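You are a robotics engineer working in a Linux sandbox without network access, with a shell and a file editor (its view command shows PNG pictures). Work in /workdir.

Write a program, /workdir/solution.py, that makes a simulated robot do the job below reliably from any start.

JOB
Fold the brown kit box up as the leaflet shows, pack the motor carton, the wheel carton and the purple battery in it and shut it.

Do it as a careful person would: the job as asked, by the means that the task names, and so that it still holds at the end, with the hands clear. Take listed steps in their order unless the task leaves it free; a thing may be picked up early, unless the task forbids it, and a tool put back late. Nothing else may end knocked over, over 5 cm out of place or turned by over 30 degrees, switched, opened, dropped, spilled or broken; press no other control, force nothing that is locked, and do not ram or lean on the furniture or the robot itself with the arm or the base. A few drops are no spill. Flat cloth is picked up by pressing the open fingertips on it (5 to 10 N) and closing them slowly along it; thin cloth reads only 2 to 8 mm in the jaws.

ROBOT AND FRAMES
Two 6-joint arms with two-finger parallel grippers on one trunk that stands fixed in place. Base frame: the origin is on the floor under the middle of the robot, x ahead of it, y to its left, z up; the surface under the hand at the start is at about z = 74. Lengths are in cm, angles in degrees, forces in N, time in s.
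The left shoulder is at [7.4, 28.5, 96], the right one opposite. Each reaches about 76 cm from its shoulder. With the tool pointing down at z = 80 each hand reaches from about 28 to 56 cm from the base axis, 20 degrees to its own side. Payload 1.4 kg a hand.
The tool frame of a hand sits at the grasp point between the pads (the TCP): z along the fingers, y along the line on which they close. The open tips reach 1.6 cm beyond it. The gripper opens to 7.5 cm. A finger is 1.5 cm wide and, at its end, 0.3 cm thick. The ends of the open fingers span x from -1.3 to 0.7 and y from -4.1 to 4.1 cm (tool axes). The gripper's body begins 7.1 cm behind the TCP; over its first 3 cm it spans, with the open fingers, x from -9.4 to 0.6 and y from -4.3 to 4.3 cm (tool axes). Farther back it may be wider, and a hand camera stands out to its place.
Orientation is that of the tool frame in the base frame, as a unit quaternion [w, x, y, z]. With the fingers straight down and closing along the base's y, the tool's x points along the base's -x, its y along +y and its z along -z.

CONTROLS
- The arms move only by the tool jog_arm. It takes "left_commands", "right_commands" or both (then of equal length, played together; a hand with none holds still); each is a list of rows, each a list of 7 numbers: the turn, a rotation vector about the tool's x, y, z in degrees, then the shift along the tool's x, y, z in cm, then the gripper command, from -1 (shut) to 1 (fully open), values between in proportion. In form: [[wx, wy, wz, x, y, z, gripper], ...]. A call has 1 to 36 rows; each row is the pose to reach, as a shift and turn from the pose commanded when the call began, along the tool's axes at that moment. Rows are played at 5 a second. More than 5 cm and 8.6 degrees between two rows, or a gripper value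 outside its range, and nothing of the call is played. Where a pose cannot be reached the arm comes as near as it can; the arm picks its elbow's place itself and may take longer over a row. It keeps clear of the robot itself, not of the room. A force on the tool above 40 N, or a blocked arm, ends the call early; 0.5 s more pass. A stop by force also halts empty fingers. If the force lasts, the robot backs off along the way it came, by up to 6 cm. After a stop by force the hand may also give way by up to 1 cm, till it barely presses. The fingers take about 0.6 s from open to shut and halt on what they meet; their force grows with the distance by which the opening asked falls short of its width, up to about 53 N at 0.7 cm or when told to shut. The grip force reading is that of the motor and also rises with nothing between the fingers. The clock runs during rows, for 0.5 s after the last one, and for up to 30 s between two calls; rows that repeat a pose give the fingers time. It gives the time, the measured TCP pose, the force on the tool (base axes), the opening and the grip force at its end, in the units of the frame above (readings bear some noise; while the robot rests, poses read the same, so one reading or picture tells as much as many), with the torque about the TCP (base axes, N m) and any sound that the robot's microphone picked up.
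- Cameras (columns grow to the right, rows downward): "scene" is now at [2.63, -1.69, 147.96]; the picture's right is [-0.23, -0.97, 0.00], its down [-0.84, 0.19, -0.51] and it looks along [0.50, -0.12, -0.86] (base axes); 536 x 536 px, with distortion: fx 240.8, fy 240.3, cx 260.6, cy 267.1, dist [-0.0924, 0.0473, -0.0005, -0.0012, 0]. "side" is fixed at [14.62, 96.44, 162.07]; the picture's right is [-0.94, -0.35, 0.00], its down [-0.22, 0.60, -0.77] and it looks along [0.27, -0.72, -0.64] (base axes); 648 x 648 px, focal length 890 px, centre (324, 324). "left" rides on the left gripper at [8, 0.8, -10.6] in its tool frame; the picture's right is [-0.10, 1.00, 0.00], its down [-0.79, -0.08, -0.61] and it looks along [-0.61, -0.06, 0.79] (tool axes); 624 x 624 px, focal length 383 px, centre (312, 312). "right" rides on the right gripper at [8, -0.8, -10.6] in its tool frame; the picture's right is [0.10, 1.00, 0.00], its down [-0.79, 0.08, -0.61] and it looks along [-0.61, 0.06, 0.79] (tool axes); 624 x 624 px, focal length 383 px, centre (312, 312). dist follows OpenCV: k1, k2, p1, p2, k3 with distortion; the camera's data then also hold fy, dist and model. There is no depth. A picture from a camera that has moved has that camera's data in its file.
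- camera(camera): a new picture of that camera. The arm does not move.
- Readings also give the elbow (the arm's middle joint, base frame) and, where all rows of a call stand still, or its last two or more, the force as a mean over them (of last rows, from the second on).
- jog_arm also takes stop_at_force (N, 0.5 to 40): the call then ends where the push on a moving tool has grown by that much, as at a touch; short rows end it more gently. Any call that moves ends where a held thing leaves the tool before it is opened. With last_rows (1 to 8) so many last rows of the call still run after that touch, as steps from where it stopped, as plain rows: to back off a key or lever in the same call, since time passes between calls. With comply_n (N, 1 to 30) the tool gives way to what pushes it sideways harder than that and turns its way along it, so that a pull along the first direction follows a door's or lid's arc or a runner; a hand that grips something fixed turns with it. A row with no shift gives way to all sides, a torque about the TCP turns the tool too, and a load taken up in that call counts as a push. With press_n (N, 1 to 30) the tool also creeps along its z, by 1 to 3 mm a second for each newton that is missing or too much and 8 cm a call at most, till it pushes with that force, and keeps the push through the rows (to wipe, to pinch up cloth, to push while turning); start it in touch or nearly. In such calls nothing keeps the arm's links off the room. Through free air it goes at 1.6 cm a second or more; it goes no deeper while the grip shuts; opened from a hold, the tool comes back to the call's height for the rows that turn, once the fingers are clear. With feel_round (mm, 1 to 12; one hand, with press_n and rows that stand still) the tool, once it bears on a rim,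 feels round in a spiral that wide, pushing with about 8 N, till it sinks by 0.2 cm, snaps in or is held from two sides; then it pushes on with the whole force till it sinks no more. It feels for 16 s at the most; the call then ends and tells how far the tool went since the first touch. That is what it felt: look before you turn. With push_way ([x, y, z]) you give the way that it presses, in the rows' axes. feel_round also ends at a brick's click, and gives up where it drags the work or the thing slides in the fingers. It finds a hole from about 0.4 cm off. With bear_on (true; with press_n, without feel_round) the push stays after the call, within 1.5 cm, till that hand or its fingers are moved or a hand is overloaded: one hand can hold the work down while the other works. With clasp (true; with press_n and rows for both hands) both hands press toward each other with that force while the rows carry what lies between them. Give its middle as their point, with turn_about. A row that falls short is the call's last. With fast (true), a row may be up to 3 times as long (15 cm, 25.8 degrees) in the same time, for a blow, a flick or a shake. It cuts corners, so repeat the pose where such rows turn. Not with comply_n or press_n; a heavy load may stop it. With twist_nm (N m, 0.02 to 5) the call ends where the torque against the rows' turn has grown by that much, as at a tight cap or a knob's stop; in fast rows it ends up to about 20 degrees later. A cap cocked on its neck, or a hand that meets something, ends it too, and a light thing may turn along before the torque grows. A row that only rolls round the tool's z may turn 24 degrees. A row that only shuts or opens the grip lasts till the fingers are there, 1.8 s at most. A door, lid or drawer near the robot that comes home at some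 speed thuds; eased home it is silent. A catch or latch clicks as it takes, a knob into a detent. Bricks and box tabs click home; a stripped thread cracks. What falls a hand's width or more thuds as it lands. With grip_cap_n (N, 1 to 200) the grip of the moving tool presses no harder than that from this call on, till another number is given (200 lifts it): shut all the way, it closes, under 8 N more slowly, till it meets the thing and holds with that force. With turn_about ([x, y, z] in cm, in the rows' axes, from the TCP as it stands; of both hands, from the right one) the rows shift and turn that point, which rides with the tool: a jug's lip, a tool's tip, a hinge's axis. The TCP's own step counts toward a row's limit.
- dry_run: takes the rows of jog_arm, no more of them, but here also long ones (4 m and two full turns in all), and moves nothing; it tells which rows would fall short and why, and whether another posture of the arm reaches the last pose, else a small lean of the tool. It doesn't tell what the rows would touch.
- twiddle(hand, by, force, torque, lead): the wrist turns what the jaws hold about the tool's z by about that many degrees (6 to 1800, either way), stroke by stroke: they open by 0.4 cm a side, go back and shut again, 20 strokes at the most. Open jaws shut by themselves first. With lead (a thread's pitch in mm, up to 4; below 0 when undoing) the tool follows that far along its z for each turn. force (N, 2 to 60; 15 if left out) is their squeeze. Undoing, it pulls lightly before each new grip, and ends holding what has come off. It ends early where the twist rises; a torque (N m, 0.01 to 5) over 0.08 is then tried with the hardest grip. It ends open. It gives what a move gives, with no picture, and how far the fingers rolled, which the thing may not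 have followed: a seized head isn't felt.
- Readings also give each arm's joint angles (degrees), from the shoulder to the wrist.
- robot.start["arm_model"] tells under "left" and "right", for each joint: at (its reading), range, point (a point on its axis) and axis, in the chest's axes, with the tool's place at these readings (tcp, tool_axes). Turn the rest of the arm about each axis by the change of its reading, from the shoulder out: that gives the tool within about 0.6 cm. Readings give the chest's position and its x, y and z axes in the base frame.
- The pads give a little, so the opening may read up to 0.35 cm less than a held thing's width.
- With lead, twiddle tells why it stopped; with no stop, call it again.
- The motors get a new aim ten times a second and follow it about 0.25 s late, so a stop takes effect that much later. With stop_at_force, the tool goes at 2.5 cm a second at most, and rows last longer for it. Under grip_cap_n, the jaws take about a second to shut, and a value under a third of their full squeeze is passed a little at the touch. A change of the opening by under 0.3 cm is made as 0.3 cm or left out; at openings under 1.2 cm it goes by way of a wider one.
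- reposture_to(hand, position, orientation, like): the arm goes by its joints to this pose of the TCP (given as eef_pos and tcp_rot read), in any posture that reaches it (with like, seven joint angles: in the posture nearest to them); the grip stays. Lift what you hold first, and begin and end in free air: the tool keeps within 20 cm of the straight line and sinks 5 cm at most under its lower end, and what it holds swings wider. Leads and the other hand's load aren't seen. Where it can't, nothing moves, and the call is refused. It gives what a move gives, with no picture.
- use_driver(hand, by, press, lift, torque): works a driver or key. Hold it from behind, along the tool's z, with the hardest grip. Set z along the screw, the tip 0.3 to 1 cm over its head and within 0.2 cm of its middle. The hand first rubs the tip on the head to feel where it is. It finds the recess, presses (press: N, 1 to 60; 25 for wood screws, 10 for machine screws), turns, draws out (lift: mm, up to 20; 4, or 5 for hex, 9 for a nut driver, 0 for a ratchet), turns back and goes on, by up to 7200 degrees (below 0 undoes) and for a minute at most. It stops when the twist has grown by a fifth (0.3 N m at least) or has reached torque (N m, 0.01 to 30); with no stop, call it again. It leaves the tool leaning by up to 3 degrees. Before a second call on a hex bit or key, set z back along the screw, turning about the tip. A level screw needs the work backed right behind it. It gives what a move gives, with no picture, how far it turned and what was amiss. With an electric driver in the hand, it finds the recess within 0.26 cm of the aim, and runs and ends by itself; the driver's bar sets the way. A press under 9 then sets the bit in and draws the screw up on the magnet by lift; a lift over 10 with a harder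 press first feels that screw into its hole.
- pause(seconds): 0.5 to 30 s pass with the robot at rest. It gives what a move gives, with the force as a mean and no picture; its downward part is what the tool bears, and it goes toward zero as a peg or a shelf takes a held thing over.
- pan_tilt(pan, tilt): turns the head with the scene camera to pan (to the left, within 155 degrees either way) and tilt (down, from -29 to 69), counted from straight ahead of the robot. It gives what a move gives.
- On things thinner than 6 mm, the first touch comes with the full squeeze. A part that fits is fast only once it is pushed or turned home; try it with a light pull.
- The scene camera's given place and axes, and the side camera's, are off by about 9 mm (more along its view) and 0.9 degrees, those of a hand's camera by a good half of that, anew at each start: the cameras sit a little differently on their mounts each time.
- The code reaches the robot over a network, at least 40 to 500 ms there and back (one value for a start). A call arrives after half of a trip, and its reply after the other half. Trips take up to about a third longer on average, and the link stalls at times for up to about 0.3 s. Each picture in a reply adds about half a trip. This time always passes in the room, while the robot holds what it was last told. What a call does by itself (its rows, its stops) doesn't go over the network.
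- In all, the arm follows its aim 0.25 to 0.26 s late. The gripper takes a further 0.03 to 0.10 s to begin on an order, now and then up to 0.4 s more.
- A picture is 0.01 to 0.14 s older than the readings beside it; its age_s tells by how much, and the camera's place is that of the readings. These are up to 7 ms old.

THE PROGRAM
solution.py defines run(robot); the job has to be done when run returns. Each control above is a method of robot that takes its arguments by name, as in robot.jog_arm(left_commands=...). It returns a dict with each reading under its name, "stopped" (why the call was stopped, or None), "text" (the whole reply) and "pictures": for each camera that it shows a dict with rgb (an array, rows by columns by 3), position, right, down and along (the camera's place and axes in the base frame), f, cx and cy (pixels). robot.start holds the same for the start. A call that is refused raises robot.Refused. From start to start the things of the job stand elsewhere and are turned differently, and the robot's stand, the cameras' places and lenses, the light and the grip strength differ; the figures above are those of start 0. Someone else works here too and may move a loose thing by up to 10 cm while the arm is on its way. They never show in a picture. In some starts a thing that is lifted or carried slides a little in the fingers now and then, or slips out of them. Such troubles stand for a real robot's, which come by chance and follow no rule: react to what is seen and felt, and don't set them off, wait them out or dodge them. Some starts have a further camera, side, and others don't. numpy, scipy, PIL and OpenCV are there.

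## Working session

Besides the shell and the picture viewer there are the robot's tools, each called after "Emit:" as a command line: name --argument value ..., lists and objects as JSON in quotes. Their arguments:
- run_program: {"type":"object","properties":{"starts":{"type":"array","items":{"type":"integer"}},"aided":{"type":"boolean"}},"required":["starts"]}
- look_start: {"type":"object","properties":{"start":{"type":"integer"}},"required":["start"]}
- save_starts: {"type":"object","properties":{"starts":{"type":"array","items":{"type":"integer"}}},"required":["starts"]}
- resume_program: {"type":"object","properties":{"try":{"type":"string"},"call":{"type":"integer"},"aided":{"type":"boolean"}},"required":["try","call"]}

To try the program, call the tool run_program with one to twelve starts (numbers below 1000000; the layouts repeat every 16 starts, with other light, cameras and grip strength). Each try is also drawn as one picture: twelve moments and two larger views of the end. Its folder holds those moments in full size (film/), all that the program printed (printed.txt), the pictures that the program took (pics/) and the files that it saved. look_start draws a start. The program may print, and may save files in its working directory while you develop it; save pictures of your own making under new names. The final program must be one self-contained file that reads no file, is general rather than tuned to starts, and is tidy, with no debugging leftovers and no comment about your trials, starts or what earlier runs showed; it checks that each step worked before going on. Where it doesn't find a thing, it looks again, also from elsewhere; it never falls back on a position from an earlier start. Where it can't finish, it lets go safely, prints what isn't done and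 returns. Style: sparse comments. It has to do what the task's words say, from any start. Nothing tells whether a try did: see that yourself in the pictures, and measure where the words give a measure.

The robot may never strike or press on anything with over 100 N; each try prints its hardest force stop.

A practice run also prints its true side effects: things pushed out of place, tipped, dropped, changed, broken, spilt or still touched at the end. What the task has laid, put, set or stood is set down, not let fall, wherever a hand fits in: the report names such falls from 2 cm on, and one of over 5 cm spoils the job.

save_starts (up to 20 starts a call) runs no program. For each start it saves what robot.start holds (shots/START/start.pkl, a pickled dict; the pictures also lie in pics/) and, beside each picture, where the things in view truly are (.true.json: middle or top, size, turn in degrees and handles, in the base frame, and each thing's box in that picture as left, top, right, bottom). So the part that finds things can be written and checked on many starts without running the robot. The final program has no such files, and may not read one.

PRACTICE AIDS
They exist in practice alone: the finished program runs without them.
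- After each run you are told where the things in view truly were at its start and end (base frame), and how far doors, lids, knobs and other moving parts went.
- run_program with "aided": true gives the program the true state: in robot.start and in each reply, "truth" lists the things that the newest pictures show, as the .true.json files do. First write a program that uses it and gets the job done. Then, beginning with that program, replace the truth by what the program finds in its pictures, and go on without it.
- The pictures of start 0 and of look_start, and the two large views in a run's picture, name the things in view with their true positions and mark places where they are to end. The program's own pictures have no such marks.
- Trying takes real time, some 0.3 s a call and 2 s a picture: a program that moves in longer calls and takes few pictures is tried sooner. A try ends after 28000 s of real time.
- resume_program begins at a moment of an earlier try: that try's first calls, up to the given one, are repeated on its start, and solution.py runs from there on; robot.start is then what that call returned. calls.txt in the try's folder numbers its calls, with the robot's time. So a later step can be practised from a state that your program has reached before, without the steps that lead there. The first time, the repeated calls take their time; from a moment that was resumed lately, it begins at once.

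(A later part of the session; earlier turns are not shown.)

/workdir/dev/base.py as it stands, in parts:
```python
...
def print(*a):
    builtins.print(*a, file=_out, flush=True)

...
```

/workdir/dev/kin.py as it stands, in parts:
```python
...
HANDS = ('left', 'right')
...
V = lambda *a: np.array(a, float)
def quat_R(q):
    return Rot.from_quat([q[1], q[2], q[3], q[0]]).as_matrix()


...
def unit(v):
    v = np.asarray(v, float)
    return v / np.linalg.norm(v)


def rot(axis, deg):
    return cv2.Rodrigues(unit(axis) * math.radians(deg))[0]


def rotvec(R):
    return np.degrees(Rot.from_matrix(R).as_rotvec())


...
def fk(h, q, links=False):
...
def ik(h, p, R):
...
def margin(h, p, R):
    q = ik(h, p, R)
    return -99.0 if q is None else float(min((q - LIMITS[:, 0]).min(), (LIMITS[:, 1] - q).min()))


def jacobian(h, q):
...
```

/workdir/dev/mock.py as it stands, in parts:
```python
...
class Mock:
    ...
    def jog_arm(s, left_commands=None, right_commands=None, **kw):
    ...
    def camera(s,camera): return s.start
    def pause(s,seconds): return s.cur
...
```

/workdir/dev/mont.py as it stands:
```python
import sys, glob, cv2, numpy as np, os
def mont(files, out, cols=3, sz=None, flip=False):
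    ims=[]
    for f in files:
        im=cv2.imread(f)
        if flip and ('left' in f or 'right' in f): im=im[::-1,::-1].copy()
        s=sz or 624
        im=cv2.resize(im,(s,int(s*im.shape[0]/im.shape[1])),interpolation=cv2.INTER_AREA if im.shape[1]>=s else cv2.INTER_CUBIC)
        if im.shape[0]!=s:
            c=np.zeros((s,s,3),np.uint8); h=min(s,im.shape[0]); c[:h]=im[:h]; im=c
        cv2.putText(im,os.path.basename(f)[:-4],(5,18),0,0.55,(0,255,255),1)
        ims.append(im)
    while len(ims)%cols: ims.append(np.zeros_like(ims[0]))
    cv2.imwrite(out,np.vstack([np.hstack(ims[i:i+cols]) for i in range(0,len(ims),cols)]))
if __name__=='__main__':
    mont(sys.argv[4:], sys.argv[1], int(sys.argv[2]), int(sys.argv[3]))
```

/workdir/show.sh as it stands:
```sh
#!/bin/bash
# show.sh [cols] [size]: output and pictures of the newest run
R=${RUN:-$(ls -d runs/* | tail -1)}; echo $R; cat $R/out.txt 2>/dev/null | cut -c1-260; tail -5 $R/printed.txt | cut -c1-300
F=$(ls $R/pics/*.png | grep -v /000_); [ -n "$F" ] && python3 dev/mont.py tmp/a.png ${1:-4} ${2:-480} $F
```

View /workdir/tmp/a.png

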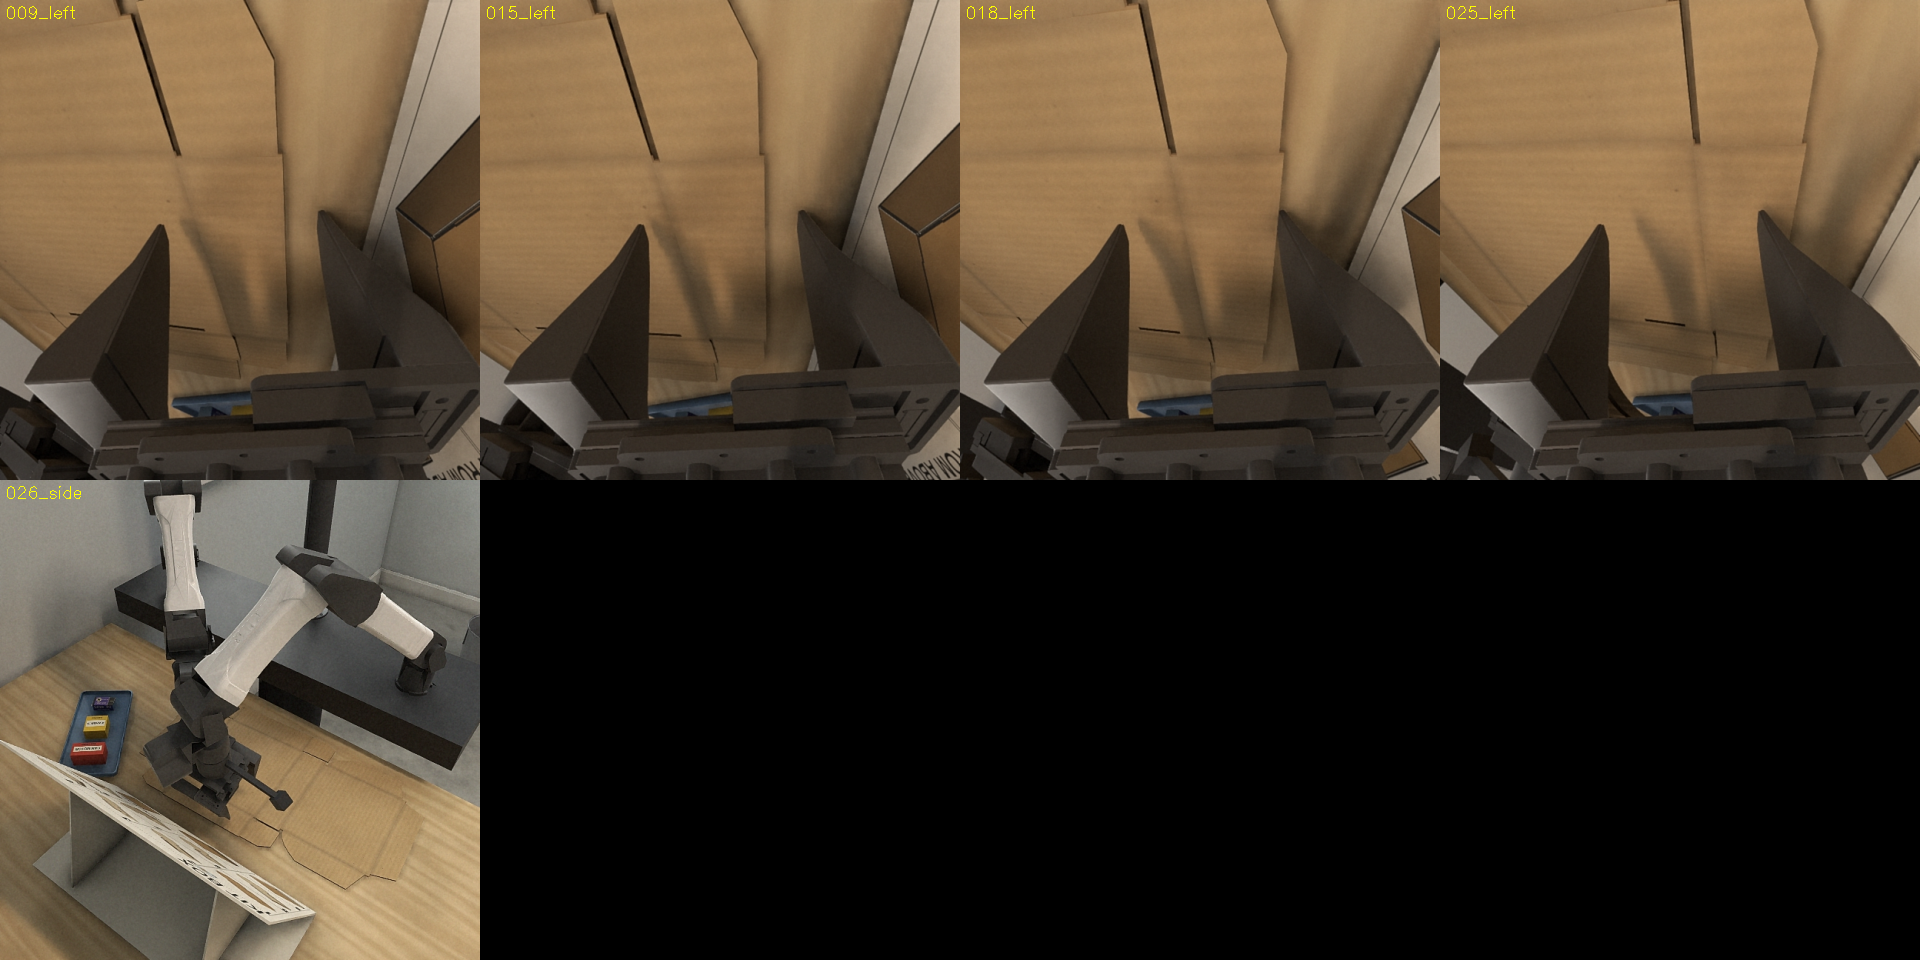

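```bash
cd /workdir; cat > dev/an2.py <<'EOF'
import sys; sys.path.insert(0,'dev')
from kin import *
np.set_printoptions(linewidth=200, suppress=True, precision=3)
A=[];b=[];M=[];Es=[]
for st in (0,3,6):
    log,_=pickle.load(open(f'runs/004_start{st}/log.pkl','rb'))
    for h in HANDS:
        A1=[];b1=[]
        for _,r,c in log:
            q=ik(h,np.array(r[h+'_eef_pos']),quat_R(r[h+'_tcp_rot']))
            J=jacobian(h,q); J[:3]*=0.573
            E=np.radians(q-ik(h,*c[h]))
            A1.append(np.linalg.inv(J.T)[:3]*E); b1.append(r[h+'_force'])
            M.append(J[3:].T@r[h+'_moment']); Es.append(E)
        A1=np.vstack(A1); b1=np.ravel(b1); k=np.linalg.lstsq(A1,b1,rcond=None)[0]; print(st,h,k,np.std(A1@k-b1))
M=np.array(M);Es=np.array(Es)
print(np.linalg.lstsq(Es,M,rcond=None)[0])
log,_=pickle.load(open(f'runs/007_start8/log.pkl','rb'))
for h,idx in (('right',(1,2)),('left',range(2,14))):
  for i in idx:
    _,r,c=log[i]
    q=ik(h,np.array(r[h+'_eef_pos']),quat_R(r[h+'_tcp_rot'])); J=jacobian(h,q); J[:3]*=0.573
    print(h,i,'E',q-ik(h,*c[h]),'tau',J[:3].T@r[h+'_force'],r[h+'_moment'])
EOF
python3 dev/an2.py
```

```text
0 left [35.889 42.084 34.587  3.137 -1.336  4.267] 0.6985209999934042
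0 right [44.763 37.388 31.423  3.594 -7.711  1.923] 0.7789821533274898
3 left [29.755 39.886 33.987  2.024  4.379  2.984] 0.7653398017081996
3 right [36.171 37.778 29.272  3.367  1.592  6.152] 0.9396653875082351
6 left [33.553 38.949 31.888  3.361  2.404  3.473] 0.8164729444204114
6 right [48.025 42.907 31.743  4.268 -8.59   5.011] 1.0622000673148833
[[-1.496 -0.179 -0.179 -0.179 -0.505  1.255]
 [-0.116  0.058  0.058  0.058  0.02   0.191]
 [-0.368  0.129  0.129  0.129 -0.05   0.486]
 [-0.215  3.904  3.904  3.904  0.045  0.519]
 [-1.009  0.215  0.215  0.215  4.795 -0.308]
 [-3.305  0.407  0.407  0.407 -0.023  3.505]]
right 1 E [ 0.102  0.456 -0.087 -0.016 -0.359  0.479] tau [-0.293 -1.145 -0.654 -0.078 -0.013  0.005] [-0.09, -0.01, 0.0]
right 2 E [-0.211 -3.592 -0.867  4.524 -1.327  0.425] tau [-0.824 -6.402 -2.234  0.587 -0.514  0.071] [-0.33, 0.14, 0.01]
left 2 E [-0.224 -0.227  0.247 -0.805 -0.275 -0.549] tau [ 0.278  0.795  2.261  1.853 -0.122  0.316] [0.0, 0.06, -0.02]
left 3 E [-0.185 -0.305  0.939 -0.699 -0.244 -0.497] tau [ 0.309 -1.556 -0.755  0.119 -0.102  0.035] [0.02, -0.05, 0.02]
left 4 E [-0.201 -0.866  0.915 -0.326 -0.328 -0.494] tau [ 0.409 -2.101 -0.928  0.25  -0.135  0.062] [0.06, -0.08, 0.0]
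left 5 E [-0.167 -1.187  0.402  0.615 -0.277 -0.554] tau [ 0.205 -2.45  -0.906  0.47  -0.047  0.09 ] [0.06, -0.09, -0.03]
left 6 E [-0.214 -0.97  -0.129 -0.835 -0.079  0.233] tau [-0.849 -2.076 -2.655 -1.472  0.368 -0.275] [-0.02, -0.07, -0.01]
left 7 E [-0.314 -1.004 -0.124 -1.644  0.225  0.22 ] tau [-0.726 -2.145 -3.03  -1.781  0.323 -0.32 ] [0.01, -0.07, -0.02]
left 8 E [-0.407 -0.863 -0.405 -2.209  0.583 -0.05 ] tau [-1.018 -1.933 -3.047 -1.891  0.441 -0.353] [-0.02, -0.05, -0.05]
left 9 E [-0.548 -0.744 -0.561 -2.99   0.905 -0.199] tau [-1.041 -2.016 -3.223 -1.995  0.455 -0.371] [0.02, -0.06, -0.01]
left 10 E [-0.093 -0.348  0.052 -1.068  0.027  0.223] tau [-0.174  1.252  0.834  0.115  0.055  0.008] [0.0, -0.12, -0.02]
left 11 E [-0.149  0.288 -0.12  -1.521  0.03   0.165] tau [-0.636  0.77  -0.297 -0.702  0.253 -0.146] [-0.02, -0.06, -0.01]
left 12 E [-0.205  0.489  0.195 -2.006  0.295  0.19 ] tau [-0.977 -0.302 -2.629 -2.338  0.411 -0.426] [0.0, 0.07, 0.03]
left 13 E [-0.101  0.721  0.549  0.134 -0.198  0.254] tau [-0.4    0.175 -1.165 -1.213  0.173 -0.217] [0.0, -0.08, -0.05]
```

```bash
cd /workdir; cat > dev/base.py <<'EOF'

import builtins
_out = open('out.txt', 'w')
def print(*a):
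    builtins.print(*a, file=_out, flush=True)

DEAD = V(0.33, 1.15, 0.87, 1.0, 0.77, 0.9)
KP = V(80, 80, 80, 10, 10, 10)
TIP = V(0, 0, 1.6)


class Aim:
    """A tool pose given by the place p of the tool point `at`, with the grip and the force to exert there."""
    def __init__(s, p, R, gap=0.0, F=(0, 0, 0), at=TIP):
        s.p, s.R, s.gap, s.F, s.at = np.array(p, float), R, gap, np.array(F, float), np.array(at, float)
    @property
    def tcp(s):
        return s.p - s.R @ s.at
    def but(s, **kw):
        return Aim(**{**s.__dict__, **kw})
    def on(s, at):
        return s.but(p=s.tcp + s.R @ at, at=at)


def blend(a, b, t):
    at = a.at + (b.at - a.at) * t
    return Aim(a.p + (b.p - a.p) * t, a.R @ Rot.from_rotvec(Rot.from_matrix(a.R.T @ b.R).as_rotvec() * t).as_matrix(), a.gap + (b.gap - a.gap) * t, a.F + (b.F - a.F) * t, at)


def tool(z, x):
    z = unit(z); x = unit(np.asarray(x, float) - z * (z @ x))
    return np.column_stack([x, np.cross(z, x), z])


def torque(h, q, a):
    J = jacobian(h, q)
    return 0.573 * J[:3].T @ a.F + J[3:].T @ np.cross(a.R @ a.at / 100, a.F)


class Bot:
    def __init__(s, robot):
        s.r = robot
        s.last = robot.start
        s.raw = {h: s.pose(h) for h in HANDS}
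        s.aim = {h: Aim(*s.pose(h), s.last[h + '_finger_gap'], at=V(0, 0, 0)).on(TIP) for h in HANDS}
        s.dirn = {h: np.zeros(6) for h in HANDS}
        s.log = []
        s.pics = []
        s.T = {}
        s.note(robot.start)
    def note(s, r):
        for t in r.get('truth') or []:
            s.T[t['name'].replace('brown kit box ', '')] = t
        s.fresh = [t['name'].replace('brown kit box ', '') for t in r.get('truth') or []]
    def pose(s, h):
        return np.array(s.last[h + '_eef_pos'], float), quat_R(s.last[h + '_tcp_rot'])
    def q(s, h):
        return ik(h, *s.pose(h))
    def where(s, h):
        p, R = s.pose(h)
        return p + R @ s.aim[h].at
    def take(s, r, tag=''):
        s.last = r
        s.note(r)
        s.log.append((tag, {k: v for k, v in r.items() if k != 'pictures'}, {h: dict(s.aim[h].__dict__, raw=s.raw[h], dirn=s.dirn[h]) for h in HANDS}))
        for line in r['text'].split('\n'):
            k = line.split(':')[0]
            if not (k.startswith(('left_', 'right_', 'chest', 'head', 'clock')) or 'joints allow' in k or 'so far' in k):
                print('   !!', r['clock'], line)
        return r
    def go(s, step=2.0, turn=4.5, hold=0, joint=False, rows=1, **kw):
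        tg = {h: kw.pop(h) for h in HANDS if h in kw}
        tg = {h: t if isinstance(t, list) else [t] for h, t in tg.items()}
        path = {h: [] for h in tg}
        cur = {h: s.aim[h] for h in tg}
        for k in range(len(next(iter(tg.values())))):
            n = rows
            for h in tg:
                a, t = cur[h], tg[h][k]
                n = max(n, np.linalg.norm(t.tcp - a.tcp) / step, np.linalg.norm(rotvec(a.R.T @ t.R)) / turn, np.linalg.norm(t.F - a.F) / 2.0)
            n = int(np.ceil(n * (1.3 if joint else 1)))
            for h in tg:
                a, t = cur[h], tg[h][k]
                if joint:
                    q0, q1 = ik(h, a.tcp, a.R), ik(h, t.tcp, t.R)
                    P = [Aim(*fk(h, q0 + (q1 - q0) * i / n), t.gap, at=V(0, 0, 0)).on(t.at) for i in range(1, n + 1)]
                else:
                    P = [blend(a, t, i / n) for i in range(1, n + 1)]
                path[h] += P; cur[h] = t
        return s.play({h: P + [P[-1]] * hold for h, P in path.items()}, **kw)
    def play(s, path, **kw):
        n = len(next(iter(path.values())))
        raw = {}
        for h, P in path.items():
            raw[h] = []
            q0, d = ik(h, s.aim[h].tcp, s.aim[h].R), s.dirn[h]
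            for a in P:
                q = ik(h, a.tcp, a.R)
                if q is None or margin(h, a.tcp, a.R) < 1.5:
                    raise RuntimeError(f'unreachable {h} {a.p} {q}')
                d = np.clip(d + (q - q0) / 0.15, -1, 1); q0 = q
                raw[h].append((*fk(h, q + d * DEAD + np.degrees(torque(h, q, a) / KP)), a.gap / 3.75 - 1, d))
        for a in range(0, n, 36):
            args = {}
            for h, P in raw.items():
                p0, R0 = s.raw[h]
                args[h + '_commands'] = [[*map(float, rotvec(R0.T @ R)), *map(float, R0.T @ (p - p0)), float(np.clip(g, -1, 1))] for p, R, g, d in P[a:a + 36]]
            r = s.r.jog_arm(**args, **kw)
            for h, P in path.items():
                s.aim[h] = P[a:a + 36][-1]
                s.raw[h] = raw[h][a:a + 36][-1][:2]; s.dirn[h] = raw[h][a:a + 36][-1][3]
            s.take(r)
            if r['stopped'] or 'out of reach' in r['text']:
                raise RuntimeError('stopped')
        return r
    def cam(s, c, tag=''):
        r = s.r.camera(camera=c)
        s.note(r)
        s.pics.append((c, r['pictures'][c], {k: v for k, v in s.last.items() if k != 'pictures'}, r.get('truth'), tag))
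        return r
    def save(s):
        pickle.dump((s.log, s.pics), open('log.pkl', 'wb'))
    def box(s):
        t = s.T['brown kit box']
        return np.array([t['centre'][0], t['centre'][1], 74.0]), rot(Z, t['yaw'])
    def force(s, h):
        """Force exerted at the aim's point, from the joints' springs less their friction."""
        q = s.q(h)
        tau = KP * np.radians(ik(h, *s.raw[h]) - q - s.dirn[h] * DEAD)
        J = jacobian(h, q)
        Jp = 0.573 * J[:3] + np.cross(J[3:].T, s.pose(h)[1] @ s.aim[h].at / 100).T
        w = 1 / (KP * np.radians(DEAD))
        return np.linalg.lstsq(Jp.T * w[:, None], tau * w, rcond=None)[0]
    def state(s, tag='', hands=()):
        t = s.T.get('brown kit box')
        o, B = s.box()
        msg = f"[{s.last['clock']:.0f}] {tag}: box {t['centre']} {t['yaw']:.0f} t{t['tilt']} | " + ', '.join(f"{n} {s.T[n]['now']:.0f}" for n in s.fresh if 'now' in s.T[n] and abs(s.T[n]['now']) > 0.5)
        for h in hands:
            msg += f" | {h[0]} at {np.round(B.T @ (s.where(h) - o), 1)} err {np.round(B.T @ (s.where(h) - s.aim[h].p), 1)} F {np.round(B.T @ s.force(h), 1)} gap {s.last[h + '_finger_gap']}"
        print(msg)


def run(robot):
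    b = Bot(robot)
    try:
        exp(b)
    except RuntimeError as e:
        print('FAILED', e)
        b.cam('side')
    finally:
        b.save()

EOF
cat > dev/e5.py <<'EOF'
def exp(b):
    o, B = b.box()
    P = lambda u, v, w: o + B @ V(u, v, w)
    RL = B @ tool(V(-0.1, -0.3, -1), Y)
    RR = B @ tool(V(0.1, 0.3, -1), -X - 0.5 * Y)
    def L(u, w, F=(0, 0, 0)):
        return Aim(P(u, 4, w), RL, 7.5, B @ V(*F), V(0, 3.75 * np.sign(RL[0, 1]), 1.6))
    b.go(left=L(13, 8), right=Aim(P(-3, -10, 10), RR), joint=True)
    b.go(left=L(15.5, 2), right=Aim(P(-3, -10, 2), RR), hold=1)
    b.go(right=[Aim(P(-3, -10, 0.3), RR), Aim(P(-3, -10, 0.3), RR, F=(0, 0, -15))], hold=1, step=0.7); b.state(f'hold', ['right'])
    b.go(left=[L(15.5, 0.3), L(15.5, 0.3, (0, 0, -4))], hold=1, step=0.5); b.state('touch', ['left'])
    z0 = b.where('left')[2] - 74
    b.go(left=L(15.5, z0, (0, 0, -1.5)), hold=1); b.state('touch', ['left'])
    for u, f in ((15, 1.5), (14.5, 1.5), (14, 2), (14, 4), (14, 6)):
        b.go(left=L(u, z0, (-f, 0, -1.5)), hold=1, step=0.25); b.state(f'u {u} f {f}', ['left'])
    b.cam('left')
    r = (B.T @ (b.where('left') - o))[0] - 9.15
    for a in (3, 6, 10, 15, 22, 30, 45):
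        c, s_ = np.cos(np.radians(a)), np.sin(np.radians(a))
        f = 6 if a < 20 else 3
        b.go(left=L(9.15 + r * c, z0 + r * s_, (-f * c, 0, -f * s_ + 1)), step=0.2); b.state(f'a {a}', ['left'])
        if a in (10, 45): b.cam('left')
    if b.T['right side']['now'] < 20: return
    r = 3.6
    for a in (45, 70, 90, 110, 130, 150):
        b.go(left=L(12.5, 3.2), step=1)
        if a > 90: b.go(left=L(9.3, 3.6), step=1)
        b.go(left=L(9.15 + r * np.cos(np.radians(a)), r * np.sin(np.radians(a))+0.3), step=0.5, hold=2); b.state(f'a {a}', ['left'])
        if a > 90: b.go(left=L(9.3, 3.6), step=1)
        b.go(left=L(14.5, 2), step=1); b.state('released', [])
        b.take(b.r.pause(seconds=5)); b.state('after 5 s', [])
    b.take(b.r.pause(seconds=30)); b.state('after 30 s', [])
    b.cam('left'); b.cam('side')
EOF
cat dev/kin.py dev/base.py dev/e5.py > solution.py; python3 dev/mock.py 8 2>&1 | tail -3; tail -2 tmp/out.txt
```

```text
mock ok 33.1
[32] a 30: box [34.3, 9.9, 74.1] 4 t0 |  | l at [ 6.   4.3 -3.9] err [-2.1  0.3 -1.1] F [-0.6  0.4  2.2] gap 7.5
[33] a 45: box [34.3, 9.9, 74.1] 4 t0 |  | l at [ 6.7  4.4 -4.1] err [-1.6  0.4 -1.2] F [-0.9  0.3  2.2] gap 7.5
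```

Emit:
run_program --starts '[8]' --aided true

```text
start 8: the program ran to its end; ended at 29 s after 20 calls; force stops 0; side effects: kit box front is still touched; picture: runs/008_start8/film.png
truly, at the start (base frame, cm): brown kit box middle [34.3, 9.9, 74.1], turned 4.0 degrees; motor carton middle [51.2, -14.2, 75.9], turned -49.0 degrees; brown kit box inside top [34.3, 10.0, 74.3], turned 4.0 degrees; wheel carton middle [45.4, -18.9, 75.6], turned -49.0 degrees; purple battery middle [39.5, -23.6, 75.2], turned -54.0 degrees; brown kit box front wall middle [35.0, -1.2, 74.1], turned to -0.0 degrees (shut 90.0, open 0.0); brown kit box left side middle [22.7, 9.1, 74.1], turned to 0.0 degrees (shut 90.0, open 0.0); brown kit box back wall middle [33.6, 20.9, 74.1], turned to -0.0 degrees (shut 90.0, open 0.0); brown kit box wall top middle [35.2, -3.9, 74.1], turned to -0.0 degrees (shut 90.0, open 0.0); brown kit box right side middle [45.8, 10.6, 74.1], turned to 0.0 degrees (shut 90.0, open 0.0); brown kit box left front ear middle [23.5, -2.1, 74.1], turned to -0.0 degrees (shut 90.0, open 0.0); brown kit box inner wall middle [35.3, -6.6, 74.1], turned to 0.0 degrees (shut 90.0, open 0.0); brown kit box left back ear middle [22.0, 20.1, 74.1], turned to 0.0 degrees (shut 90.0, open 0.0); brown kit box right front ear middle [46.5, -0.6, 74.1], turned to -0.0 degrees (shut 90.0, open 0.0); brown kit box right back ear middle [45.1, 21.6, 74.1], turned to 0.0 degrees (shut 90.0, open 0.0); blue parts tray middle [45.4, -18.9, 74.6], turned -51.0 degrees
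truly, at the end (base frame, cm): brown kit box middle [32.5, 10.2, 74.1], turned 10.0 degrees; motor carton middle [51.2, -14.2, 75.9], turned -49.0 degrees; brown kit box inside top [32.4, 10.4, 74.3], turned 10.0 degrees; wheel carton middle [45.4, -18.9, 75.6], turned -49.0 degrees; purple battery middle [39.5, -23.6, 75.2], turned -54.0 degrees; brown kit box front wall middle [34.4, -0.7, 74.1], turned to -0.1 degrees (shut 90.0, open 0.0); brown kit box wall top middle [34.9, -3.4, 74.1], turned to 0.4 degrees (shut 90.0, open 0.0); brown kit box inner wall middle [35.3, -6.1, 74.2], turned to 0.0 degrees (shut 90.0, open 0.0); brown kit box right side middle [43.9, 12.2, 74.2], turned to -0.0 degrees (shut 90.0, open 0.0); brown kit box right back ear middle [41.9, 23.0, 74.2], turned to 0.0 degrees (shut 90.0, open 0.0); brown kit box left front ear middle [23.1, -2.9, 74.2], turned to 0.0 degrees (shut 90.0, open 0.0); brown kit box back wall middle [30.6, 21.1, 74.2], turned to -0.0 degrees (shut 90.0, open 0.0); brown kit box right front ear middle [45.8, 1.1, 74.2], turned to 0.0 degrees (shut 90.0, open 0.0); brown kit box left side middle [21.1, 8.2, 74.2], turned to 0.0 degrees (shut 90.0, open 0.0); brown kit box right lid wing middle [39.1, 33.6, 74.2], turned to 0.0 degrees (shut 90.0, open 0.0); brown kit box lid middle [28.7, 31.5, 74.2], turned to -0.0 degrees (shut 90.0, open 0.0)
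truly, parts that move: brown kit box front wall turns from 90 (shut) to 0 (open) degrees: -0 at the start, -0.1 to -0 on the way, -0.1 at the end; brown kit box left side turns from 90 (shut) to 0 (open) degrees: 0 at the start, 0 to 0 on the way, 0 at the end; brown kit box back wall turns from 90 (shut) to 0 (open) degrees: -0 at the start, -0.1 to -0 on the way, -0 at the end; brown kit box wall top turns from 90 (shut) to 0 (open) degrees: -0 at the start, -0 to 0.4 on the way, 0.4 at the end; brown kit box right side turns from 90 (shut) to 0 (open) degrees: 0 at the start, 0 to 0 on the way, -0 at the end; brown kit box left front ear turns from 90 (shut) to 0 (open) degrees: -0 at the start, -0 to -0 on the way, 0 at the end; brown kit box inner wall turns from 90 (shut) to 0 (open) degrees: 0 at the start, 0 to 0 on the way, 0 at the end; brown kit box left back ear turns from 90 (shut) to 0 (open) degrees: 0 at the start, 0 to 0 on the way, 0 at the end
```

```bash
cd /workdir; ./show.sh 3 400
```

```text
runs/008_start8
[10] hold: box [34.3, 9.9, 74.1] 4 t0 |  | r at [ -3.2 -10.1   0.5] err [-0.2 -0.1  0.2] F [  0.3   0.2 -15.5] gap 0.0
[12] touch: box [34.3, 9.9, 74.1] 4 t0 |  | l at [15.5  3.9  0.4] err [-0.  -0.1  0.1] F [-0.1  0.2 -4. ] gap 7.49
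[14] touch: box [34.3, 9.9, 74.1] 4 t0 |  | l at [15.4  3.9  0.6] err [-0.1 -0.1  0.1] F [ 0.   0.1 -1.7] gap 7.49
[15] u 15 f 1.5: box [34.3, 9.9, 74.1] 4 t0 |  | l at [15.3  3.7  0.7] err [ 0.3 -0.3  0.2] F [-1.9  0.5 -1.2] gap 7.49
[16] u 14.5 f 1.5: box [34.3, 9.9, 74.1] 4 t0 |  | l at [15.2  3.7  0.7] err [ 0.7 -0.3  0.3] F [-2.1  0.4 -1.7] gap 7.49
[18] u 14 f 2: box [34.3, 9.9, 74.1] 4 t0 |  | l at [15.   3.6  0.7] err [ 1.  -0.4  0.3] F [-3.   0.4 -1.3] gap 7.49
[19] u 14 f 4: box [34.3, 9.9, 74.1] 4 t0 |  | l at [14.2  3.6  0.6] err [ 0.2 -0.4  0.2] F [-4.5  0.7 -0.8] gap 7.49
[20] u 14 f 6: box [34.3, 9.9, 74.1] 4 t0 |  | l at [13.4  3.7  0.6] err [-0.6 -0.3  0.2] F [-5.5  0.8 -1.2] gap 7.49
[21] a 3: box [34.1, 9.9, 74.1] 4 t0 |  | l at [13.4  3.8  0.6] err [-0.2 -0.2 -0. ] F [-5.6  0.4  0.3] gap 7.49
[22] a 6: box [33.7, 9.9, 74.2] 6 t0 |  | l at [13.4  3.7  0.6] err [-0.7  0.2 -0.2] F [-5.4  0.2  0.9] gap 7.49
[23] a 10: box [32.8, 10.1, 74.2] 9 t0 |  | l at [13.4  3.1  0.6] err [-1.7  0.7 -0.6] F [-4.2  0.   0.7] gap 7.49
[24] a 15: box [32.5, 10.2, 74.2] 10 t0 |  | l at [13.4  2.9  0.6] err [-1.9  0.9 -0.9] F [-4.3  0.2  2.2] gap 7.49
[26] a 22: box [32.5, 10.2, 74.1] 10 t0 |  | l at [12.   3.   0.9] err [-3.1  1.  -1.1] F [ 0.3 -0.1  2.1] gap 7.49
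[27] a 30: box [32.5, 10.2, 74.1] 10 t0 |  | l at [12.   3.1  1.4] err [-2.9  1.  -1.1] F [ 0.2 -0.2  1.6] gap 7.49
[29] a 45: box [32.5, 10.2, 74.1] 10 t0 |  | l at [11.3  3.2  2.3] err [-2.9  1.1 -1.1] F [ 0.6 -0.3  1. ] gap 7.49
```

```bash
cd /workdir; ls; ls dev runs; cat dev/kin.py; cat dev/base.py
```

```text
dev
pics
runs
shots
show.sh
solution.py
start0
tmp
dev:
an1.py
an2.py
base.py
base0.py
e1.py
e2.py
e3.py
e4.py
e5.py
geo.py
kin.py
kin_test.py
mock.py
mont.py

runs:
002_start0
003_start0
004_start0
004_start3
004_start6
005_start0
006_start8
007_start8
008_start8
import numpy as np, cv2, pickle, time, math
from scipy.spatial.transform import Rotation as Rot

X, Y, Z = np.eye(3)
DOWN = np.diag([-1.0, 1.0, -1.0])
HANDS = ('left', 'right')
SIDE = {'left': 1.0, 'right': -1.0}
LIMITS = np.array([[-148, 173], [-88, 118], [2, 175], [-88, 88], [2, 178], [-118, 118]], float)
V = lambda *a: np.array(a, float)


def quat_R(q):
    return Rot.from_quat([q[1], q[2], q[3], q[0]]).as_matrix()


def R_quat(R):
    q = Rot.from_matrix(R).as_quat()
    return [float(v) for v in (q[3], q[0], q[1], q[2])]


def unit(v):
    v = np.asarray(v, float)
    return v / np.linalg.norm(v)


def rot(axis, deg):
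    return cv2.Rodrigues(unit(axis) * math.radians(deg))[0]


def rotvec(R):
    return np.degrees(Rot.from_matrix(R).as_rotvec())


TOOL0 = np.array([[0, 0, 1.0], [0, 1, 0], [-1, 0, 0]])


def fk(h, q, links=False):
    s = SIDE[h]
    R1 = rot(Z, -s * q[0])
    sh = V(6, 30 * s, 96) + R1 @ V(2, 0, 0)
    el = sh + R1 @ rot(Y, q[1]) @ V(0, 0, 26.4)
    R3 = R1 @ rot(Y, q[1] + q[2] - 90)
    j4 = el + R3 @ V(24.5, 0, 6)
    R4 = R3 @ rot(Y, q[3])
    w = j4 + R4 @ V(7.4, 0, 0)
    R = R4 @ rot(Z, s * (q[4] - 90)) @ rot(X, -s * q[5]) @ TOOL0
    p = w + R @ V(4.4, 0, 16.63)
    return (p, R, (sh, el, j4, w, R4)) if links else (p, R)


def ik(h, p, R):
    s = SIDE[h]
    w = p - R @ V(4.4, 0, 16.63) - V(6, 30 * s, 96)
    yaw = math.degrees(math.atan2(w[1], w[0]))
    Rl = rot(Z, -yaw) @ R
    z = Rl[:, 2]
    side = math.degrees(math.asin(np.clip(z[1], -1, 1)))
    pitch = math.atan2(-z[2], z[0])
    r = math.hypot(w[0], w[1]) - 2 - 7.4 * math.cos(pitch)
    u = w[2] + 7.4 * math.sin(pitch)
    a, b, d = 26.4, math.hypot(24.5, 6), math.hypot(r, u)
    if d > a + b - 0.05 or d < 5:
        return None
    q2 = 90 - math.degrees(math.atan2(u, r) + math.acos((a * a + d * d - b * b) / (2 * a * d)))
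    q3 = 180 - math.degrees(math.acos((a * a + b * b - d * d) / (2 * a * b))) + math.degrees(math.atan2(6, 24.5))
    pitch = math.degrees(pitch)
    M = (rot(Y, pitch) @ rot(Z, side)).T @ Rl @ TOOL0.T
    roll = math.degrees(math.atan2(M[2, 1], M[1, 1]))
    return V(-s * yaw, q2, q3, pitch + 90 - q2 - q3, 90 + s * side, -s * roll)


def margin(h, p, R):
    q = ik(h, p, R)
    return -99.0 if q is None else float(min((q - LIMITS[:, 0]).min(), (LIMITS[:, 1] - q).min()))


def jacobian(h, q):
    p, R = fk(h, q)
    J = np.zeros((6, 6))
    for j in range(6):
        p2, R2 = fk(h, q + 0.01 * np.eye(6)[j])
        J[:3, j] = (p2 - p) / 0.01
        J[3:, j] = rotvec(R2 @ R.T) / 0.01
    return J

import builtins
_out = open('out.txt', 'w')
def print(*a):
    builtins.print(*a, file=_out, flush=True)

DEAD = V(0.33, 1.15, 0.87, 1.0, 0.77, 0.9)
KP = V(80, 80, 80, 10, 10, 10)
TIP = V(0, 0, 1.6)


class Aim:
    """A tool pose given by the place p of the tool point `at`, with the grip and the force to exert there."""
    def __init__(s, p, R, gap=0.0, F=(0, 0, 0), at=TIP):
        s.p, s.R, s.gap, s.F, s.at = np.array(p, float), R, gap, np.array(F, float), np.array(at, float)
    @property
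    def tcp(s):
        return s.p - s.R @ s.at
    def but(s, **kw):
        return Aim(**{**s.__dict__, **kw})
    def on(s, at):
        return s.but(p=s.tcp + s.R @ at, at=at)


def blend(a, b, t):
    at = a.at + (b.at - a.at) * t
    return Aim(a.p + (b.p - a.p) * t, a.R @ Rot.from_rotvec(Rot.from_matrix(a.R.T @ b.R).as_rotvec() * t).as_matrix(), a.gap + (b.gap - a.gap) * t, a.F + (b.F - a.F) * t, at)


def tool(z, x):
    z = unit(z); x = unit(np.asarray(x, float) - z * (z @ x))
    return np.column_stack([x, np.cross(z, x), z])


def torque(h, q, a):
    J = jacobian(h, q)
    return 0.573 * J[:3].T @ a.F + J[3:].T @ np.cross(a.R @ a.at / 100, a.F)


class Bot:
    def __init__(s, robot):
        s.r = robot
        s.last = robot.start
        s.raw = {h: s.pose(h) for h in HANDS}
        s.aim = {h: Aim(*s.pose(h), s.last[h + '_finger_gap'], at=V(0, 0, 0)).on(TIP) for h in HANDS}
        s.dirn = {h: np.zeros(6) for h in HANDS}
        s.log = []
        s.pics = []
        s.T = {}
        s.note(robot.start)
    def note(s, r):
        for t in r.get('truth') or []:
            s.T[t['name'].replace('brown kit box ', '')] = t
        s.fresh = [t['name'].replace('brown kit box ', '') for t in r.get('truth') or []]
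    def pose(s, h):
        return np.array(s.last[h + '_eef_pos'], float), quat_R(s.last[h + '_tcp_rot'])
    def q(s, h):
        return ik(h, *s.pose(h))
    def where(s, h):
        p, R = s.pose(h)
        return p + R @ s.aim[h].at
    def take(s, r, tag=''):
        s.last = r
        s.note(r)
        s.log.append((tag, {k: v for k, v in r.items() if k != 'pictures'}, {h: dict(s.aim[h].__dict__, raw=s.raw[h], dirn=s.dirn[h]) for h in HANDS}))
        for line in r['text'].split('\n'):
            k = line.split(':')[0]
            if not (k.startswith(('left_', 'right_', 'chest', 'head', 'clock')) or 'joints allow' in k or 'so far' in k):
                print('   !!', r['clock'], line)
        return r
    def go(s, step=2.0, turn=4.5, hold=0, joint=False, rows=1, **kw):
        tg = {h: kw.pop(h) for h in HANDS if h in kw}
        tg = {h: t if isinstance(t, list) else [t] for h, t in tg.items()}
        path = {h: [] for h in tg}
        cur = {h: s.aim[h] for h in tg}
        for k in range(len(next(iter(tg.values())))):
            n = rows
            for h in tg:
                a, t = cur[h], tg[h][k]
                n = max(n, np.linalg.norm(t.tcp - a.tcp) / step, np.linalg.norm(rotvec(a.R.T @ t.R)) / turn, np.linalg.norm(t.F - a.F) / 2.0)
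            n = int(np.ceil(n * (1.3 if joint else 1)))
            for h in tg:
                a, t = cur[h], tg[h][k]
                if joint:
                    q0, q1 = ik(h, a.tcp, a.R), ik(h, t.tcp, t.R)
                    P = [Aim(*fk(h, q0 + (q1 - q0) * i / n), t.gap, at=V(0, 0, 0)).on(t.at) for i in range(1, n + 1)]
                else:
                    P = [blend(a, t, i / n) for i in range(1, n + 1)]
                path[h] += P; cur[h] = t
        return s.play({h: P + [P[-1]] * hold for h, P in path.items()}, **kw)
    def play(s, path, **kw):
        n = len(next(iter(path.values())))
        raw = {}
        for h, P in path.items():
            raw[h] = []
            q0, d = ik(h, s.aim[h].tcp, s.aim[h].R), s.dirn[h]
            for a in P:
                q = ik(h, a.tcp, a.R)
                if q is None or margin(h, a.tcp, a.R) < 1.5:
                    raise RuntimeError(f'unreachable {h} {a.p} {q}')
                d = np.clip(d + (q - q0) / 0.15, -1, 1); q0 = q
                raw[h].append((*fk(h, q + d * DEAD + np.degrees(torque(h, q, a) / KP)), a.gap / 3.75 - 1, d))
        for a in range(0, n, 36):
            args = {}
            for h, P in raw.items():
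                p0, R0 = s.raw[h]
                args[h + '_commands'] = [[*map(float, rotvec(R0.T @ R)), *map(float, R0.T @ (p - p0)), float(np.clip(g, -1, 1))] for p, R, g, d in P[a:a + 36]]
            r = s.r.jog_arm(**args, **kw)
            for h, P in path.items():
                s.aim[h] = P[a:a + 36][-1]
                s.raw[h] = raw[h][a:a + 36][-1][:2]; s.dirn[h] = raw[h][a:a + 36][-1][3]
            s.take(r)
            if r['stopped'] or 'out of reach' in r['text']:
                raise RuntimeError('stopped')
        return r
    def cam(s, c, tag=''):
        r = s.r.camera(camera=c)
        s.note(r)
        s.pics.append((c, r['pictures'][c], {k: v for k, v in s.last.items() if k != 'pictures'}, r.get('truth'), tag))
        return r
    def save(s):
        pickle.dump((s.log, s.pics), open('log.pkl', 'wb'))
    def box(s):
        t = s.T['brown kit box']
        return np.array([t['centre'][0], t['centre'][1], 74.0]), rot(Z, t['yaw'])
    def force(s, h):
        """Force exerted at the aim's point, from the joints' springs less their friction."""
        q = s.q(h)
        tau = KP * np.radians(ik(h, *s.raw[h]) - q - s.dirn[h] * DEAD)
        J = jacobian(h, q)
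        Jp = 0.573 * J[:3] + np.cross(J[3:].T, s.pose(h)[1] @ s.aim[h].at / 100).T
        w = 1 / (KP * np.radians(DEAD))
        return np.linalg.lstsq(Jp.T * w[:, None], tau * w, rcond=None)[0]
    def state(s, tag='', hands=()):
        t = s.T.get('brown kit box')
        o, B = s.box()
        msg = f"[{s.last['clock']:.0f}] {tag}: box {t['centre']} {t['yaw']:.0f} t{t['tilt']} | " + ', '.join(f"{n} {s.T[n]['now']:.0f}" for n in s.fresh if 'now' in s.T[n] and abs(s.T[n]['now']) > 0.5)
        for h in hands:
            msg += f" | {h[0]} at {np.round(B.T @ (s.where(h) - o), 1)} err {np.round(B.T @ (s.where(h) - s.aim[h].p), 1)} F {np.round(B.T @ s.force(h), 1)} gap {s.last[h + '_finger_gap']}"
        print(msg)


def run(robot):
    b = Bot(robot)
    try:
        exp(b)
    except RuntimeError as e:
        print('FAILED', e)
        b.cam('side')
    finally:
        b.save()
```

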